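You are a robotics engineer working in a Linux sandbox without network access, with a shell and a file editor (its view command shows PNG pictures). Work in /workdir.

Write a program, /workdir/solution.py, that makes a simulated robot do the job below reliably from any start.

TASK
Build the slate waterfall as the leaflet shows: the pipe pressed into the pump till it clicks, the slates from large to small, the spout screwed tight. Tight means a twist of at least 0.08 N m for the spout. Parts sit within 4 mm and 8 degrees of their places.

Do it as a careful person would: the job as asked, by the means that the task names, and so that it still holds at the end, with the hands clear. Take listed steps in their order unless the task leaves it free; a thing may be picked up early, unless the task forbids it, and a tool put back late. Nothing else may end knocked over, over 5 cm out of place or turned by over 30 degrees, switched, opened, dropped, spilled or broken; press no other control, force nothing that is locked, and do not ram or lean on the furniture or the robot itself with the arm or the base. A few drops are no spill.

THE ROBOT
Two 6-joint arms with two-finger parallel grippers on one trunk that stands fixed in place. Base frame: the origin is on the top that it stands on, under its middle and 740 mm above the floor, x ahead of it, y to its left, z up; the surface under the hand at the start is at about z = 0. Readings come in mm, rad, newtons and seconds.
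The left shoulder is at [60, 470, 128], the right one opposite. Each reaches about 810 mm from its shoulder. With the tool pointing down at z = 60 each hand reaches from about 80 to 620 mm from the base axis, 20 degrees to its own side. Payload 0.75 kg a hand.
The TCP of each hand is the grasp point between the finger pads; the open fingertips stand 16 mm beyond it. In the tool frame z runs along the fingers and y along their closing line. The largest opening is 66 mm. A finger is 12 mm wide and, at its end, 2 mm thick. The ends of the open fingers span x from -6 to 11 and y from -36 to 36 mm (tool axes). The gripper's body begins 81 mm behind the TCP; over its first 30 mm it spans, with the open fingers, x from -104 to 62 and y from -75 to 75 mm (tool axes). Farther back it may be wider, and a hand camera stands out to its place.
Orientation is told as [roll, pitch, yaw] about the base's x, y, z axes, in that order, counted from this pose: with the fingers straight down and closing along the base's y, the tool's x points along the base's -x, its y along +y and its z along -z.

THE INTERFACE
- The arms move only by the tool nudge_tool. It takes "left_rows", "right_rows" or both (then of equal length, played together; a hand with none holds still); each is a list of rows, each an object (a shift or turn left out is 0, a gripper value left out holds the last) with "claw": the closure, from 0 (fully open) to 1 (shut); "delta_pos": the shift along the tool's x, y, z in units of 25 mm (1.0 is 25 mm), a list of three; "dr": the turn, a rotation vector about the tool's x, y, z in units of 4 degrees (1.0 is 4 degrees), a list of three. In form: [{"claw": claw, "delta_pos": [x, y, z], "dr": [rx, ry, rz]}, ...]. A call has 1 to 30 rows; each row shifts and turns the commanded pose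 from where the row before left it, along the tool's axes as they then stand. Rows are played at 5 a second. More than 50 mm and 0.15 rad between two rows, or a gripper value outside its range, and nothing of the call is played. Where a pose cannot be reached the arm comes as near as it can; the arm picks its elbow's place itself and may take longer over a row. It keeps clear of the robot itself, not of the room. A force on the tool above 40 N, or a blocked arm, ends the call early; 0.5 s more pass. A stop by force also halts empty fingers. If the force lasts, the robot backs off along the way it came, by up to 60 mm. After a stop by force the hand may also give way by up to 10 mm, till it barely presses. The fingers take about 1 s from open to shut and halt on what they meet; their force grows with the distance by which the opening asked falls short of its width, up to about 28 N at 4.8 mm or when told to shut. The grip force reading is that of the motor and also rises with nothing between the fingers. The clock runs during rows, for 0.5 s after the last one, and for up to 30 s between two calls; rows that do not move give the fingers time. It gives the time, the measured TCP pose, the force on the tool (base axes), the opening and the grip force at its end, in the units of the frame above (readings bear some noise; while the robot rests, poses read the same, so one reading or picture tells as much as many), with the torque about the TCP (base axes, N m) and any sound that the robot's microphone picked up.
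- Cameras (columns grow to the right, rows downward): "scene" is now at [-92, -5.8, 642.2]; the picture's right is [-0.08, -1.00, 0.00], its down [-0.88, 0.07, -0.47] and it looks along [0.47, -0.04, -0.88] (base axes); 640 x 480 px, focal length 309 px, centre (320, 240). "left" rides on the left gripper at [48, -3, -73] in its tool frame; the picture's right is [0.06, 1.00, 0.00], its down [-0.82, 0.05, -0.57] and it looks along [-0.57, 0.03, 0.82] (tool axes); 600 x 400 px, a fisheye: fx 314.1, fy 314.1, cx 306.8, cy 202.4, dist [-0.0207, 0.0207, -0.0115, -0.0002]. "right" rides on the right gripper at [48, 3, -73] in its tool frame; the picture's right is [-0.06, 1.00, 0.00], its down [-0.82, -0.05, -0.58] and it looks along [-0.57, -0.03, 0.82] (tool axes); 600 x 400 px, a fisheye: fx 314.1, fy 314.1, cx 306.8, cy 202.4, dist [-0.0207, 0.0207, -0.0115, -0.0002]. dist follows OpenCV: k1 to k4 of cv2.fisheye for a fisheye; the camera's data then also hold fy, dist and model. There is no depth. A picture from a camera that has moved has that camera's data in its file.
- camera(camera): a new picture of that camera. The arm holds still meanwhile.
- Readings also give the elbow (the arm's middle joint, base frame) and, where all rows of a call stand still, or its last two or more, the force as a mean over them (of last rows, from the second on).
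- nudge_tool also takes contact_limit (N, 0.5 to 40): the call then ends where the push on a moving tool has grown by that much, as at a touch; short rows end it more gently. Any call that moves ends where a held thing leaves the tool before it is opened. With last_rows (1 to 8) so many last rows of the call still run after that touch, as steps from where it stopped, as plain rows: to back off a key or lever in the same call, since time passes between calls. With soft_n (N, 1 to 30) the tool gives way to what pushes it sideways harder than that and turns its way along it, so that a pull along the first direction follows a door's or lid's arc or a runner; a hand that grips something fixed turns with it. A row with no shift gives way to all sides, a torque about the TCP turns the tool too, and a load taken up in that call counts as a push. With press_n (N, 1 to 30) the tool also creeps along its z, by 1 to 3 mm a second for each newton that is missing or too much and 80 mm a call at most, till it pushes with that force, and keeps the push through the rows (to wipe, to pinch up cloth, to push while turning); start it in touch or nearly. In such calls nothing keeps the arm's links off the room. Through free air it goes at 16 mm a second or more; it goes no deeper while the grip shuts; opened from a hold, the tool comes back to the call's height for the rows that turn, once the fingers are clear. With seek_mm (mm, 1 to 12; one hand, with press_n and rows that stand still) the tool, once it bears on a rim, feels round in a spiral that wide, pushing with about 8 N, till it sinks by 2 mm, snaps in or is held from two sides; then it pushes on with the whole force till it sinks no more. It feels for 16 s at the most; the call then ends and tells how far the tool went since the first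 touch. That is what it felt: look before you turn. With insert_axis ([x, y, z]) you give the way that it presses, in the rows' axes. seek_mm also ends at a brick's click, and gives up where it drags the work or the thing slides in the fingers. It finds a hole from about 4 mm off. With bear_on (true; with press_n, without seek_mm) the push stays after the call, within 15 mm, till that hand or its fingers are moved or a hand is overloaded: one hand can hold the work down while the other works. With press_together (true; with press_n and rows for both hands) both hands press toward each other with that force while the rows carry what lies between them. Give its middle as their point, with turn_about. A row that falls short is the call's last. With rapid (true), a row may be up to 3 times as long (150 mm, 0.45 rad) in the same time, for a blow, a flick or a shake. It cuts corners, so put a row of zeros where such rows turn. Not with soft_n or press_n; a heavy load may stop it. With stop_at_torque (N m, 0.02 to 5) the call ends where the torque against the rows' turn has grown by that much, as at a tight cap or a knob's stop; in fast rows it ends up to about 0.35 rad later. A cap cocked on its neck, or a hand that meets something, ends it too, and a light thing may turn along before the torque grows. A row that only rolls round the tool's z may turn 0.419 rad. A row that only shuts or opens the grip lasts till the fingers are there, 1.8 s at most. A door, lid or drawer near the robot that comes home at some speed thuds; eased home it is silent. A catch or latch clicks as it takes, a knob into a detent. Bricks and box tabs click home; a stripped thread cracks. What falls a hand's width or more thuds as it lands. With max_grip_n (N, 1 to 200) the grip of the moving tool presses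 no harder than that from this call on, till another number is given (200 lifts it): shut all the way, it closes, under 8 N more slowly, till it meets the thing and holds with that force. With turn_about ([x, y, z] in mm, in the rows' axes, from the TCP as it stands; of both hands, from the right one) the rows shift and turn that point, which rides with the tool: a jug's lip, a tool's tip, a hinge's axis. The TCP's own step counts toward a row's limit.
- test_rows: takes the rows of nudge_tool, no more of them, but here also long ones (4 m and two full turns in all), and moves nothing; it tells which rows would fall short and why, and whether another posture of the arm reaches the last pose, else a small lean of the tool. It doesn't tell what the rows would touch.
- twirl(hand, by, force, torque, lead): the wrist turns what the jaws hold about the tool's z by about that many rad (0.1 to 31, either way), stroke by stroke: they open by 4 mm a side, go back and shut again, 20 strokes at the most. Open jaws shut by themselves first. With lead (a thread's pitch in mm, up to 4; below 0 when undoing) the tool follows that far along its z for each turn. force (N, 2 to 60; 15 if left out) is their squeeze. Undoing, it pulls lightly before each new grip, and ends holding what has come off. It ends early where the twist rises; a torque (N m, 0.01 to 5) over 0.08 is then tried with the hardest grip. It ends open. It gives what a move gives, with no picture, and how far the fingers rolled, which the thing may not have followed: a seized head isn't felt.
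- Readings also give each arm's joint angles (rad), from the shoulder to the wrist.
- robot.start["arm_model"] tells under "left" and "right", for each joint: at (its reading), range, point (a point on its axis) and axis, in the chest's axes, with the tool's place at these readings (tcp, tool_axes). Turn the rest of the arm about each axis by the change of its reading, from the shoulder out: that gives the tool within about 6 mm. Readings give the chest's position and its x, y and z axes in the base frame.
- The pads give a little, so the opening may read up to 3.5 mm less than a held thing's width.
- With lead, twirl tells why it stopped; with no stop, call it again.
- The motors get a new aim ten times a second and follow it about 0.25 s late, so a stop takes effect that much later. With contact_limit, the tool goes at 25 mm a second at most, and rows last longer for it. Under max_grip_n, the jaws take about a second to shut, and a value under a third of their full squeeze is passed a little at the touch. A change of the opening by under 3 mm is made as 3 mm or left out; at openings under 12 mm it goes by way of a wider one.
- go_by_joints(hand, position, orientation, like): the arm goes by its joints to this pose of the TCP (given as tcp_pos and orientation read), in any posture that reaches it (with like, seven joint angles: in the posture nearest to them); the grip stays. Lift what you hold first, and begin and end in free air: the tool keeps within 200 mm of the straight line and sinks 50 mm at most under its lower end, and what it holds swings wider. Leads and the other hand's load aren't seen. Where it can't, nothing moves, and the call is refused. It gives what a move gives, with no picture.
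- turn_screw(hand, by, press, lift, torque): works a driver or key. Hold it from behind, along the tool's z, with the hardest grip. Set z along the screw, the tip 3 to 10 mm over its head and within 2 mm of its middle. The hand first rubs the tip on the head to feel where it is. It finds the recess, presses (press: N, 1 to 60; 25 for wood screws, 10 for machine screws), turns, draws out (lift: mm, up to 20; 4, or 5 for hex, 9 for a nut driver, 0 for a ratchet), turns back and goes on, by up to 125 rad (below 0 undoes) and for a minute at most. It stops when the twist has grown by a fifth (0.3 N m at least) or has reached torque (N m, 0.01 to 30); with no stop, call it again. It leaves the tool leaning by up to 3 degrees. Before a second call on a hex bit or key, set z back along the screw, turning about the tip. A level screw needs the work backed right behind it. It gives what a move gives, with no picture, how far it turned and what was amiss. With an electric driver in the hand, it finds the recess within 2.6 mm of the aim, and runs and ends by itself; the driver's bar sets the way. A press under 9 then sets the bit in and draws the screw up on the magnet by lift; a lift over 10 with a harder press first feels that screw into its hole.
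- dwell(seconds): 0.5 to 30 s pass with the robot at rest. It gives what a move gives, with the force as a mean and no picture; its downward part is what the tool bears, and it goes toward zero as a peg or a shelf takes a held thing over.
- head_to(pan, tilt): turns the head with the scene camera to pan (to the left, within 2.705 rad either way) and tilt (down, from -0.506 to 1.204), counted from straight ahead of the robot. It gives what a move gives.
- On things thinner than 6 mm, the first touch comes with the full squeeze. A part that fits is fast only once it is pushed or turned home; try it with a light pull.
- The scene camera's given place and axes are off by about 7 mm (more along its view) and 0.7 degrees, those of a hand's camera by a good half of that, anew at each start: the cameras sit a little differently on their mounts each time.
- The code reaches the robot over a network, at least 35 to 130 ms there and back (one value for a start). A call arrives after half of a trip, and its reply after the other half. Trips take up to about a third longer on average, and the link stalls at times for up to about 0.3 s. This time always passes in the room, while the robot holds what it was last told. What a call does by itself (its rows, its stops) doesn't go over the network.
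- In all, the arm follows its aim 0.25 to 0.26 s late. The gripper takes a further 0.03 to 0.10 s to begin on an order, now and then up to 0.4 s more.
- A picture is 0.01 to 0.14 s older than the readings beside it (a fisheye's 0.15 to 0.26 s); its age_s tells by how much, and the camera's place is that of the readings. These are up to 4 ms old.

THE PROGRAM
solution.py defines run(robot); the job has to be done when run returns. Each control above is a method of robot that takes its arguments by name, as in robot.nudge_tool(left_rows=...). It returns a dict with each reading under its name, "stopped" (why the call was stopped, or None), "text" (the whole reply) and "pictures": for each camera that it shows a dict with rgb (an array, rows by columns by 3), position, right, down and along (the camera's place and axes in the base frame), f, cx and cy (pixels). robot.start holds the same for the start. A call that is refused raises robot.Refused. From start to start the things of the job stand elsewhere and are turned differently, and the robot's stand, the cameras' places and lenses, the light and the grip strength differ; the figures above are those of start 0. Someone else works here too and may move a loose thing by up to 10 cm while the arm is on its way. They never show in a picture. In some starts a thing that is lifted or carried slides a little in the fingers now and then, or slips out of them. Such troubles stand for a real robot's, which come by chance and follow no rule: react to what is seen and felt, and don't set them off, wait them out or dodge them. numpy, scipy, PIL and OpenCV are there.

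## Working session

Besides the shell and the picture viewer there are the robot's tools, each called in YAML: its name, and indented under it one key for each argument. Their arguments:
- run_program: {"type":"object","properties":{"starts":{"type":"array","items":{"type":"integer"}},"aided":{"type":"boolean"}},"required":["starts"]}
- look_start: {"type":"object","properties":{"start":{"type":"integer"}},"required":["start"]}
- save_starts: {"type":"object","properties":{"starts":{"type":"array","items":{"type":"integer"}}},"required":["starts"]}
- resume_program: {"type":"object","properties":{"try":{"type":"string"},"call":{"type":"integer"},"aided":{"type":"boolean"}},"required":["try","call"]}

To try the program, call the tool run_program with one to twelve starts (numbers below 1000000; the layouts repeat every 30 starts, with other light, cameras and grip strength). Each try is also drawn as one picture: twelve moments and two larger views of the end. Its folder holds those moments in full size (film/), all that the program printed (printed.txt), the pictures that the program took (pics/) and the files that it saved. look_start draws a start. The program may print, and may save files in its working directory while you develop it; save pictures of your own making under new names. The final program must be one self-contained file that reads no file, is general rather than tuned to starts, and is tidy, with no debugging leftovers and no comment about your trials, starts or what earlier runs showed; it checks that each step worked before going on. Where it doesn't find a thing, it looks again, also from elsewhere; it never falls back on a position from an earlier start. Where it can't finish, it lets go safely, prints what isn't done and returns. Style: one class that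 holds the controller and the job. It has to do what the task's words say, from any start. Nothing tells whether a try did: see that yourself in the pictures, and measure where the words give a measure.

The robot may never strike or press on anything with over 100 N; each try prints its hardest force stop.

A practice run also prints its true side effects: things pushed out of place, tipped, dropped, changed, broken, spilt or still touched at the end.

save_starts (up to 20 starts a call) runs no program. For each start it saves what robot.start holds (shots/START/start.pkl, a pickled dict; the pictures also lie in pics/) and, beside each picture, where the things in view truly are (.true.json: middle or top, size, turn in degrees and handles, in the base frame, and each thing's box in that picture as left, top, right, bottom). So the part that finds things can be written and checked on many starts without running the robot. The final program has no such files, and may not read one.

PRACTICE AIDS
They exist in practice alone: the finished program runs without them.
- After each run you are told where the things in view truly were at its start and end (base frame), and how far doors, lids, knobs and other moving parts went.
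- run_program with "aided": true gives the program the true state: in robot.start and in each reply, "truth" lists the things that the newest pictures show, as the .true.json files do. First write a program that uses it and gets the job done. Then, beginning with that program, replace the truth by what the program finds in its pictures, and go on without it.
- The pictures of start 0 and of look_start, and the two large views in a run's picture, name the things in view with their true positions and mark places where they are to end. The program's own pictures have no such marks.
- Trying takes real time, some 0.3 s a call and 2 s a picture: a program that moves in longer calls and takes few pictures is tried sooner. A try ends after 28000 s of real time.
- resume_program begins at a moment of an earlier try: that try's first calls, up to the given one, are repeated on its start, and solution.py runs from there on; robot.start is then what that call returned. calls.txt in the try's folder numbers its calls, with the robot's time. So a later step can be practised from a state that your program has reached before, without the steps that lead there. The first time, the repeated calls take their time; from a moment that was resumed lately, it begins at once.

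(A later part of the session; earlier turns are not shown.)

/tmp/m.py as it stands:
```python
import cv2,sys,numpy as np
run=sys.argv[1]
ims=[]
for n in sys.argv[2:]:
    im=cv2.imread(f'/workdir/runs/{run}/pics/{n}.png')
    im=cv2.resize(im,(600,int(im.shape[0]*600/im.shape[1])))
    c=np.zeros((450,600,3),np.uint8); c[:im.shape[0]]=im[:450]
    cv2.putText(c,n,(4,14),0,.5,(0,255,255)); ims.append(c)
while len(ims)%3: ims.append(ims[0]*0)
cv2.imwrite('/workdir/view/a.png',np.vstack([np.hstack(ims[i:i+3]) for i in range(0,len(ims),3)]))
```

```bash
cd /workdir; cat src/f_space.py; sed -n 1,217p src/b_edges.py
```

```text
# ---------------------------------------------------------------- free space
# The arms are rows of balls (x, y, z, radius); everything else is a box or a cylinder, rounded by some radius.

FINGER_BALLS = np.array([(-3.5, 1, 14, 2), (3.5, 1, 14, 2), (0, 2, 6, 6), (0, 4, -6, 8), (0, 7, -22, 12),
                         (0, 10, -42, 17), (0, 12, -62, 22)], float)
HAND_BALLS = np.array([*((x, y, -95, 17) for x in (-10, 12) for y in np.linspace(-60, 60, 6)),
                       *((x, y, -87, 9) for x in (-17, 19) for y in (-69, 69)),
                       (51, 0, -78, 16), (38, 0, -100, 14), (0, 0, -108, 28), (-30, 0, -107, 25), (-56, 0, -116, 26),
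                       (-80, 0, -125, 28), (-48, 0, -145, 22), (0, 0, -145, 34), (0, 0, -195, 38)], float)
UNDERSIDE = np.vstack([level(circle(2, count=8), 0), level(circle(1.4, count=4), -0.7), -UP])


def make_box(pose, size, rounding=0.0, cylinder=False):
    """A box, or the cylinder within it, that stands on the origin of `pose`."""
    return Record(frame=inverse(pose @ upright(0, 0, size[2] / 2)), half=np.array(size) / 2 - rounding,
                  rounding=rounding, cylinder=cylinder)


def make_post(x, y, diameter, top, bottom=0.0, rounding=0.0):
    return make_box(upright(x, y, bottom), (diameter, diameter, top - bottom), rounding, True)


def hand_balls(opening):
    finger = FINGER_BALLS + (0, opening / 2, 0, 0)
    return np.vstack([finger, finger * (1, -1, 1, 1), HAND_BALLS])


def arm_balls(hand, q, balls):
    """The balls of a whole arm (hand's `balls` first) for a stack of true joint vectors."""
    elbow, wrist, tcp, axes = chain(hand, np.atleast_2d(q))
    forearm = wrist[:, None] + (elbow - wrist)[:, None] * np.linspace(0.15, 1, 6)[:, None]
    centres = np.concatenate([tcp[:, None] + np.einsum("nij,kj->nki", axes, balls[:, :3]), forearm], 1)
    return centres, np.r_[balls[:, 3], [38] * 6]


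def gaps(centres, radii, boxes):
    """For each ball, its distance from the nearest box."""
    least = np.full(centres.shape[:-1], 1e3)
    for box in boxes:
        local = np.abs(apply(box.frame, centres))
        if box.cylinder:
            local[..., 0], local[..., 1] = norm(local[..., :2]), 0
        beyond = local - box.half
        least = np.minimum(least, norm(np.maximum(beyond, 0)) + np.minimum(beyond.max(-1), 0) - box.rounding)
    return least - radii


def screened(eye, points, boxes):
    """For each point, whether a box stands between it and the eye."""
    hidden = np.zeros(len(points), bool)
    for box in boxes:
        half = (box.half + 0.8 * box.rounding) * ((0.9, 0.9, 1) if box.cylinder else 1) - 0.5
        start, way = apply(box.frame, eye), (points - eye) @ box.frame[:3, :3].T + 1e-9
        near, far = np.sort([(-half - start) / way, (half - start) / way], axis=0)
        hidden |= np.maximum(near.max(1), 0) < np.minimum(far.min(1), 1)
    return hidden


def boxes_of(thing, in_stand=False):
    kind, pose, size = thing.kind, thing.pose, SHAPES[thing.kind].size
    if kind == "basin":
        return [make_box(pose @ upright(x, y), (length, width, 56)) for side in (-1, 1)
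                for x, y, length, width in ((107.5 * side, 0, 5, 160), (0, 77.5 * side, 220, 5))]
    if kind == "deck":
        return [make_box(pose, (208, 148, 6)), make_box(pose, (28, 28, 21), cylinder=True)]
    if kind == "leaflet":
        return [make_box(pose @ make_pose(rotation=turn(1, math.radians(30))) @ upright(75, 0), (150, 428, 310))]
    stand = [make_post(*pose[:2, 3], 62, 30)] if kind == "stand" or kind == "pipe" and in_stand else []
    rounding = 0.2 * min(size) * (kind in ("cup", "spout", *SLATES))
    return stand if kind == "stand" else [make_box(pose, size, rounding, SHAPES[kind].round), *stand]


def balls_of(kind, pose):
    """Points all over a part, as balls without a radius."""
    size = np.array(SHAPES[kind].size, float)
    steps = [np.linspace(0, side, int(side // 30) + 2) for side in size]
    points = np.stack(np.meshgrid(*steps), -1).reshape(-1, 3) - size * (0.5, 0.5, 0)
    return np.c_[apply(pose, points), np.zeros(len(points))]


FINGER_CORNERS = np.array([(-1, 0, 16), (8, 0, 16), (8, 2.5, 16), (-17, 3, -35), (29, 1, -52), (31, 28, -55),
                           (-22, 7, -81), (31, 40, -75)], float)
FEET = [make_box(upright(0, 0), (96, 96, 50), 20), *(make_post(*SHOULDER[hand][:2], 210, 10) for hand in HANDS)]
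FIXTURES = [*FEET, make_post(0, 0, 70, 90), make_box(make_pose((0, 0, 65), turn(1, -0.23)), (46, 46, 560), 18),
            make_post(-110, 0, 140, 720, 540), *(make_post(*SHOULDER[hand][:2], 130, 150) for hand in HANDS)]
# The robot refuses to come this near to its own trunk and shoulders, give or take some 12 mm.
GUARDS = [make_post(0, 0, 124, 120, -50),
          *(make_post(*SHOULDER[hand][:2], *size, -50) for hand in HANDS for size in ((230, 90), (110, 180)))]


def wall_behind(leaflet_pose):
    return make_box(leaflet_pose @ upright(285, 0), (200, 3000, 1500))


def hide_robot(view, arms):
    """Marks what the robot itself hides in a view."""
    hide(view, prism(circle(98, count=12), 0, 45), 1)
    cube = prism(rectangle(1.6, 1.6), -0.8, 0.8)
    for hand, arm in arms.items():
        hide(view, prism(circle(190, SHOULDER[hand][:2] - (12, 0), 8), 0, 15), 1)
        hide(view, prism(circle(120, SHOULDER[hand][:2], 8), 0, 100), 1)
        if hand != view.hand:
            q = arm.q + joint_errors(arm.q, arm.calibration)
            (centres,), radii = arm_balls(hand, q, hand_balls(arm.opening))
            hide(view, np.vstack([end + 30 * cube for end in (SHOULDER[hand], chain(hand, q)[0])]))
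            for centre, radius in zip(centres, radii):
                hide(view, centre + (radius + 5) * cube)
# ---------------------------------------------------------------- fitting the edges of a part to pictures
# A shape has a table of edge samples: point, tangent, the normals of the two faces that meet there,
# and how rough the edge is. Round parts also list the pieces of their profile (radius and height
# at both ends), whose flanks depend on the viewpoint. Both are given for the part as it stands upright;
# `lay` is the pose of that upright frame in the shape's own.

def circle(diameter, centre=(0, 0), count=48):
    angles = np.arange(count) * 2 * math.pi / count
    return centre + diameter / 2 * np.c_[np.cos(angles), np.sin(angles)]


def rectangle(length, width):
    return np.array([(1, -1), (1, 1), (-1, 1), (-1, -1)]) * (length / 2, width / 2)


def oval(length, width):
    unit = circle(2, count=64)
    return np.sign(unit) * np.abs(unit) ** (2 / 3) * (length / 2, width / 2)


def loop(outline, z, face=1, rough=0.0):
    """Samples along an outline that runs anticlockwise round solid matter, or clockwise round a hole.
    It bounds a top (`face` 1) or an underside (-1)."""
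    ring = np.vstack([outline, outline[:1]])
    along = np.r_[0, np.cumsum(norm(np.diff(ring, axis=0)))]
    count = int(4 * math.sqrt(along[-1]))
    at = (np.arange(count) + 0.5) / count * along[-1]

    def point(s):
        return np.c_[np.interp(s, along, ring[:, 0]), np.interp(s, along, ring[:, 1]), np.full(count, z)]

    tangents = point(at + 0.3) - point(at - 0.3)
    tangents /= norm(tangents)[:, None]
    return np.c_[point(at), tangents, np.cross(tangents, UP), np.tile(np.r_[face * UP, rough], (count, 1))]


def hole(outline, z):
    return loop(outline[::-1], z)


def box_edges(length, width, height):
    outline = rectangle(length, width)
    corners = [[x, y, z, 0, 0, 1, np.sign(x), 0, 0, 0, np.sign(y), 0, 0]
               for x, y in outline for z in np.linspace(0, height, 10)[2:-1]]
    return np.vstack([loop(outline, height), loop(outline, 0, -1, rough=1.0)[::2], corners])


def flanks(profile, eye, rough):
    """Samples along the outline of a round part as it is seen from `eye` (in its own frame)."""
    rows = []
    heading, distance = math.atan2(eye[1], eye[0]), norm(eye[:2]) + 1e-6
    for r0, z0, r1, z1 in profile:
        slope = (r1 - r0) / (z1 - z0)
        cosine = (r0 + slope * (eye[2] - z0)) / distance
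        for side in (-1, 1) if abs(cosine) < 0.7 and distance * (z1 - z0) > 3 * abs(eye[2] - z0) else ():
            angle = heading + side * math.acos(cosine)
            outward = np.array([math.cos(angle), math.sin(angle), 0])
            tangent = (outward * slope + UP) / math.hypot(slope, 1)
            for z in np.linspace(z0, z1, int(2 * math.sqrt(z1 - z0)) + 2)[1:-1]:
                rows.append(np.r_[outward * (r0 + slope * (z - z0)) + z * UP, tangent, outward, 0, 0, 0, rough])
    return np.array(rows).reshape(-1, 13)


def visible_edges(view, shape, pose):
    """The samples that face the camera, with their pixels and outward normals in the picture."""
    pose = pose @ shape.lay
    eye = apply(inverse(pose), view.pose[:3, 3])
    details = shape.details if norm(eye) < 330 else ()
    table = np.vstack([shape.edges, flanks(shape.profile, eye, shape.rough), *details])
    sight = eye - table[:, :3]
    sight /= norm(sight)[:, None]
    toward = np.c_[(sight * table[:, 6:9]).sum(1), (sight * table[:, 9:12]).sum(1)]
    crease = (toward.min(1) > 0.05) & (table[:, 11] != 0)
    outer = (table[:, :2] * table[:, 6:8]).sum(1) > 0
    outline = (np.where(outer, toward.max(1), toward[:, 1]) > 0.05) & (toward.min(1) < 0)
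    shown = crease | outline | ~table[:, 9:12].any(1)
    table, crease, outer = table[shown], crease[shown], outer[shown]
    uv, ahead, outward = pixels(view, apply(pose, table[:, :3] + 0.2 * np.stack([0 * table[:, :3], table[:, 3:6],
                                                                               table[:, 6:9]])))
    normals = (ahead - uv)[:, ::-1] * (1, -1) / (norm(ahead - uv)[:, None] + 1e-9)
    normals *= np.where(((outward - uv) * normals).sum(1) < 0, -1, 1)[:, None]
    return Record(points=apply(shape.lay, table[:, :3]), uv=uv, normals=normals, crease=crease, outer=outer,
                  slack=np.hypot(1, table[:, 12] * view.lens.fx / norm(eye - table[:, :3])))


def edge_field(view, sigma):
    """Direction (as a doubled angle) and distinctness (0 to 1) of the colour edges at one scale."""
    if sigma not in view.fields:
        image = blur(view.tones * np.float32([1, 0.8, 0.8]), sigma)
        du, dv = (cv2.Sobel(image, cv2.CV_32F, *order) / 8 for order in ((1, 0), (0, 1)))
        uu, vv, uv = (du * du).sum(2), (dv * dv).sum(2), (du * dv).sum(2)
        view.fields[sigma] = np.dstack([uu - vv, 2 * uv]) / (uu + vv + (0.06 / (sigma + 0.7)) ** 2)[..., None]
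    return view.fields[sigma] * view.free[..., None]


def search(view, shape, pose, reach, turns=(0.0,), alike=None, motion="slide"):
    """The pose, moved by up to `reach` mm and turned by one of `turns`, whose edges match best. The `motion` is
    a slide in its own plane, a lean, or a swing about the camera, as when the camera's aim is in doubt.
    The colour counts too if `alike` tells for each pixel how well it has the shape's."""
    middle, pivot = apply(pose, shape.middle * UP), upright(0, 0, shape.middle)
    eye = make_pose(view.pose[:3, 3], facing(middle - view.pose[:3, 3]))
    distance = norm(middle - eye[:3, 3])

    def moved(x, y, angle):
        if motion == "swing":
            return eye @ make_pose(rotation=from_rotvec([x / distance, y / distance, angle])) @ inverse(eye) @ pose
        if motion == "lean":
            return pose @ pivot @ make_pose(rotation=from_rotvec(np.array([x, y, 0]) / shape.size[2])) @ inverse(pivot)
        return pose @ upright(x, y, 0, angle)

    def on_grid(points, angle):
        here, *slid = (pixels(view, apply(moved(*axis, angle), points)) for axis in ((0, 0), (1, 0), (0, 1)))
        return here + np.tensordot(grid, slid - here, 1)

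    pixel = distance / view.lens.fx
    for stride, sigma, span in ((2 * pixel, 1.3, reach), (0.7 * pixel, 0.4, 3 * pixel)):
        steps = np.arange(-math.ceil(span / stride), math.ceil(span / stride) + 1) * stride
        grid = np.stack(np.meshgrid(steps, steps), -1).reshape(-1, 2)
        grid = grid[norm(grid) <= span + stride / 2]
        field, best = edge_field(view, sigma), (-2.0, pose)
        for angle in turns:
            edges = visible_edges(view, shape, moved(0, 0, angle))
            doubled = np.c_[edges.normals[:, 0] ** 2 - edges.normals[:, 1] ** 2, 2 * edges.normals.prod(1)]
            scores = (sample(field, on_grid(edges.points, angle)) * doubled).sum((1, 2)) / (len(doubled) + 1)
            if alike is not None:
                scores += 0.3 * sample(alike, on_grid(shape.patch, angle)).mean(1)
            if scores.max() > best[0]:
                best = (scores.max(), moved(*grid[scores.argmax()], angle))
        pose = best[1]
        turns = np.array([-0.5, -0.25, 0, 0.25, 0.5]) * (turns[1] - turns[0]) if len(turns) > 1 else (0.0,)
    return pose


def foliage(view):
    return (view.tones[..., 1] < -0.08) & (view.tones[..., 2] < -0.3)


def match_edges(view, shape, pose, reach, screens):
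    """Looks up to `reach` pixels across each sample for an edge. Brightness has to drop across a crease,
    and the shape's tint, if it has one, across its outline. `screens` are boxes that may hide samples."""
    edges = visible_edges(view, shape, pose)
    widest = reach + edges.slack.max(initial=1) - 1
    offsets = np.arange(-math.ceil(widest) - 1.5, widest + 2, 0.5)
    lines = edges.uv[:, None] + offsets[:, None] * edges.normals[:, None]
    free = view.free * ~foliage(view) if shape.leafy else view.free
    seen = sample(free, lines[:, np.abs(offsets) <= 2.5]).min(1) > 0.99
    seen &= ~screened(view.pose[:3, 3], apply(pose, edges.points), screens)
    along = edges.normals[:, None, ::-1] * (1, -1)
    colours = sum(sample(view.rgb, lines + side * along) for side in (-1, 0, 1)) / 3
    drop = (colours[:, :-2] - colours[:, 2:]) / (colours.mean((1, 2))[:, None, None] + 25)
    strength = np.where(edges.crease[:, None] & shape.matt, drop.mean(2), norm(drop) / 1.7)
    if shape.tint is not None:
        strength = np.where((edges.outer & ~edges.crease)[:, None], drop @ shape.tint, strength)
    strength = strength * (sample(free, lines[:, 1:-1]) > 0.99)
    before, middle, after, offsets = strength[:, :-2], strength[:, 1:-1], strength[:, 2:], offsets[2:-2]
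    share = offsets / (reach + edges.slack[:, None] - 1)
    peaks = np.where((middle > before) & (middle >= after) & (np.abs(share) <= 1), np.maximum(middle, 0), 0)
    best = np.arange(len(peaks)), (np.sqrt(peaks) * np.exp(-0.7 * share ** 2)).argmax(1)
    offset = offsets[best[1]] + np.clip(0.25 * (after - before)[best] / ((2 * middle - before - after)[best] + 1e-9),
                                        -0.5, 0.5)
    return Record(view=view, points=edges.points[seen], uv=(edges.uv + offset[:, None] * edges.normals)[seen],
                  normals=(edges.normals / edges.slack[:, None])[seen],
                  weight=np.clip((peaks[best] - 0.015) / 0.06, 0, 1)[seen], total=max(len(seen), 1))


def fit(views, shape, pose, spread, reaches=(3, 2, 2), screens=()):
    """Moves a pose till the shape's edges lie on those in the views. `spread` tells how far it is expected
    to shift along, and to turn about, the shape's axes at its middle; zero fixes that freedom.
    The result's support is the share of the unhidden samples that found their edge."""
    centre = upright(0, 0, shape.middle)
    free = np.flatnonzero(spread)
    spread = np.asarray(spread, float)[free]

    def moved(change):
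        full = np.zeros(6)
        full[free] = change * spread
        return pose @ centre @ make_pose(full[:3], from_rotvec(full[3:])) @ inverse(centre)

    def misfit(change):
        there = moved(change)
        return np.concatenate([((pixels(m.view, apply(there, m.points)) - m.uv) * m.normals).sum(1) for m in matches])

    change = np.zeros(len(free))
    for reach in reaches:
        matches = [match_edges(view, shape, moved(change), reach, screens) for view in views]
        strength = np.concatenate([m.weight for m in matches])
        errors = misfit(change)
        slopes = np.stack([(misfit(change + 1e-3 * axis) - errors) * 1e3 for axis in np.eye(len(free))], 1)
        step = np.zeros(len(free))
        for width in np.linspace(reach, max(0.3 * reach, 0.8), 4):
            weights = strength / (1 + ((errors + slopes @ step) / width) ** 2) ** 2 / max(1.0, width) ** 2
            normal = slopes.T @ (slopes * weights[:, None]) + np.eye(len(free))
            step = -np.linalg.solve(normal, slopes.T @ (weights * errors) + change)
        change = change + step
    agree = np.minimum(strength * 2, 1) * (np.abs(misfit(change)) < 1.0)
    for match, part in zip(matches, np.split(agree, np.cumsum([len(m.weight) for m in matches])[:-1])):
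        match.agree = part
    return Record(pose=moved(change), support=agree.sum() / (len(agree) + 2), matches=matches,
                  seen=len(agree) / sum(m.total for m in matches))


def hide(view, corners, margin=3):
    """Marks the convex body with these corners as hiding what lies behind it."""
    corners = np.asarray(corners, float)
    share = np.linspace(0, 1, 7)[:, None, None, None]
    points = apply(inverse(view.pose), (corners[:, None] * share + corners * (1 - share)).reshape(-1, 3))
    points = points[points[:, 2] > 0.15 * norm(points)]
    if len(points):
        outline = cv2.convexHull(np.int32(np.round(project(view.lens, points))))
        cv2.fillConvexPoly(view.free, outline, 0)
        cv2.polylines(view.free, [outline], True, 0, 2 * margin + 1)


def prism(outline, bottom, top):
    return np.vstack([np.c_[outline, np.full(len(outline), z)] for z in (bottom, top)])
```

```bash
cd /workdir; cat build.sh mkexp; cat dev/hook.py | head -80; cat dev/ed.py; ls exp*.py | tail -3; cat $(ls -t exp*.py | head -1); sed -n '/^def make_view/,/^def /p' src/a_math.py; nproc
```

```text
#!/bin/bash
cd /workdir; cat src/[a-z]_*.py > solution.py; [ "$1" = final ] || cat dev/hook.py >> solution.py; python3 -c "import solution"
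#!/bin/bash
# mkexp checkpoint.pkl exp.py
cd /workdir; cat src/[a-z]_*.py dev/hook.py > solution.py
python3 -c "import sys,zlib,base64; print('BLOB=%r' % base64.b64encode(zlib.compress(open('$1','rb').read())).decode())" >> solution.py
cat dev/$2 >> solution.py; python3 -c "import solution"; echo $1


# ======== development hook (not part of the solution)
import pickle, traceback, time, functools
np.set_printoptions(precision=1, suppress=True, linewidth=200)
LOG = Record(steps=[], fits=[], views=[], job=None, t=0, truth={}, depth=0, pics=0, calls=0, images={})
def pp(P): return "(%.1f %.1f %.1f y%.1f t%.1f)" % (*P[:3, 3], math.degrees(yaw_of(P)), math.degrees(tilt_of(P)))
class Abort(BaseException): pass
LINES = []
def say(*a): LINES.append(" ".join(map(str, ("%4.0f" % LOG.t, *a))))
class Spy:
    def __init__(s, r): s.r = r; s.start = r.start; s.Refused = r.Refused
    def __getattr__(s, n):
        def f(**k):
            LOG.calls += 1
            try: r = getattr(s.r, n)(**k)
            except s.r.Refused as e: say("REFUSED", n, e); raise
            LOG.t = r.get("time_s", LOG.t)
            if n == "camera": LOG.pics += 1; LOG.last = r["pictures"][k["camera"]]; LOG.truth = r.get("truth", [])
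            extra = [l for l in r["text"].splitlines() if l and not l.startswith(("time_s", "left_", "right_", "chest", "head pan", "Picture", "picture", "left joints", "right joints", "stopped in"))]
            if n == "test_rows": LOG.tests = getattr(LOG, "tests", 0) + 1; LOG.calls -= 0
            elif r.get("stopped") or "press_n" in k or any(w in r["text"] for w in ("heard", "short")): say("REPLY", n, r.get("stopped"), extra)
            return r
        return f
_mv = make_view
def make_view(p):
    v = _mv(p); v.index = LOG.pics; LOG.images[v.index] = cv2.imencode('.jpg', np.asarray(p['rgb']), [1, 97, cv2.IMWRITE_JPEG_SAMPLING_FACTOR, cv2.IMWRITE_JPEG_SAMPLING_FACTOR_444])[1]; return v
_fit = fit
NAMES = {id(s): k for k, s in SHAPES.items()}
def fit(views, shape, pose, *a, **k):
    r = _fit(views, shape, pose, *a, **k)
    import sys
    who = sys._getframe(1).f_code.co_name
    if who in ("<genexpr>", "best_fit", "locate"):
        fr = sys._getframe(1)
        while fr.f_code.co_name in ("<genexpr>", "best_fit", "locate", "<listcomp>"): fr = fr.f_back
        who = fr.f_code.co_name
    if who not in ("detect", "stand_support") and (who != "sight_basin" or r.support > 0.75):
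        LOG.fits.append(dict(who=who, kind=NAMES.get(id(shape), "?"), t=LOG.t, pose=r.pose, start=pose, support=r.support, seen=r.seen, tools={h: LOG.job.tool(h) for h in HANDS}, args=(a, k),
                             views=[(v.index, v.hand, v.pose.copy(), v.lens, m.uv.astype(np.float32), m.agree.astype(np.float16), np.packbits(v.free > 0.5)) for v, m in zip(views, r.matches)]))
        r.n = len(LOG.fits) - 1
        if who in ("check_guide",) or who in VERBOSE:
            d = inverse(pose) @ r.pose
            say("fit#%d" % (len(LOG.fits) - 1), who, NAMES.get(id(shape)), "sup %.2f seen %.2f n%d" % (r.support, r.seen, len(r.matches[-1].agree)), "moved", d[:3, 3], np.degrees(to_rotvec(d[:3, :3])),
                *(["rel", pp(inverse(LOG.job.basin.pose) @ r.pose)] if who == "measure" else []))
    return r
VERBOSE = ()
def trace(name, before=None, after=None):
    f = getattr(Builder, name)
    def g(self, *a, **k):
        LOG.job = self
        if before: say(name, before(self, *a, **k))
        LOG.depth += 1
        try: r = f(self, *a, **k)
        except RuntimeError as e:
            if not getattr(e, "told", 0): e.told = 1; say("TROUBLE in", name, e)
            raise
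        except Exception as e:
            if not getattr(e, "told", 0): e.told = 1; say("TROUBLE CRASH in", name, traceback.format_exc()[-900:]); print("CRASH", traceback.format_exc()[-500:])
            raise
        finally: LOG.depth -= 1
        if after: say(name, "->", after(self, r, *a, **k))
        return r
    setattr(Builder, name, g)
def tr(thing):
    T = [t for t in LOG.truth if norm(thing.pose[:2, 3] - t["centre"][:2]) < 20]
    return "".join(" true %s %s y%.0f" % (t["name"], t["centre"], t["yaw"]) for t in T[:1])
def flush_later(s, r, *a): return flush(s, None)
def plan_text(s, p, *a, **k): return p and "%s lean %d w %d cost %.1f from %s to %s" % (p.hand, p.grip.lean, p.grip.width, p.cost, pp(p.start), p.end is not None and pp(p.end))
trace("survey", None, lambda s, r: "leaflets " + str([l.pose[:2, 3] for l in s.leaflets]) + " " + " ".join("%s(%.0f,%.0f)%.2f" % (t.kind.split()[0], *t.pose[:2, 3], t.score) for t in s.loose))
trace("confirm", None, lambda s, r, h, t: "%s %s %s %s %.2f #%d" % (r, h, t.kind, pp(t.pose), t.score, len(LOG.fits) - 1) + tr(t))
trace("inspect", None, lambda s, r, h: h + " basin " + pp(s.basin.pose) + tr(s.basin))
def checkpoint(s, name):
    d = {k: v for k, v in s.__dict__.items() if k not in ("robot", "overviews")}
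    class P(pickle.Pickler):
        def persistent_id(_, o):
            if isinstance(o, Record) and hasattr(o, "tones"): return "view"
            if isinstance(o, Record) and hasattr(o, "entry"): return "step%d" % [id(x) for x in STEPS].index(id(o))
    with open("ck_%s_%d.pkl" % (name, LOG.calls), "wb") as f: P(f).dump(d)
def restore(robot, blob):
def sub(path, old, new, count=1):
    s=open(path).read()
    assert s.count(old)>=1, (path, old)
    open(path,'w').write(s.replace(old,new,count))
def between(path, a, b, new):
    s=open(path).read(); i=s.index(a); j=s.index(b,i) if b else len(s)
    open(path,'w').write(s[:i]+new+s[j:])
A,B,C,D,E,F,G=['/workdir/src/'+n+'.py' for n in 'a_math b_edges c_parts d_find e_adjust f_space g_job'.split()]
H='/workdir/dev/hook.py'
def make_view(picture):
    lens = Record(fx=picture["f"], fy=picture.get("fy", picture["f"]), cx=picture["cx"], cy=picture["cy"],
                  dist=np.array(picture["dist"]) if picture.get("dist") is not None else None)
    axes = from_rotvec(to_rotvec(np.array([picture["right"], picture["down"], picture["along"]]).T))
    rgb = blur(np.asarray(picture["rgb"], np.float32), 0.7)
    free = np.zeros(rgb.shape[:2], np.float32)
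    free[3:-3, 3:-3] = 1
    if lens.dist is not None:
        rows, columns = np.indices(free.shape)
        free[np.hypot(columns - lens.cx, rows - lens.cy) > 1.02 * lens.fx] = 0
    return Record(lens=lens, pose=make_pose(picture["position"], axes), rgb=rgb, tones=tones(rgb), free=free,
                  hand=None, q=None, fields={})


2ls: cannot access 'exp*.py': No such file or directory
ls: cannot access 'exp*.py': No such file or directory
```

```bash
cd /workdir; python3 /tmp/m.py 089_start373 1283_right 1286_right 1305_scene 1299_scene 1318_right 1333_right 1336_right 1339_right 1342_right
```

```text
(no output)
```

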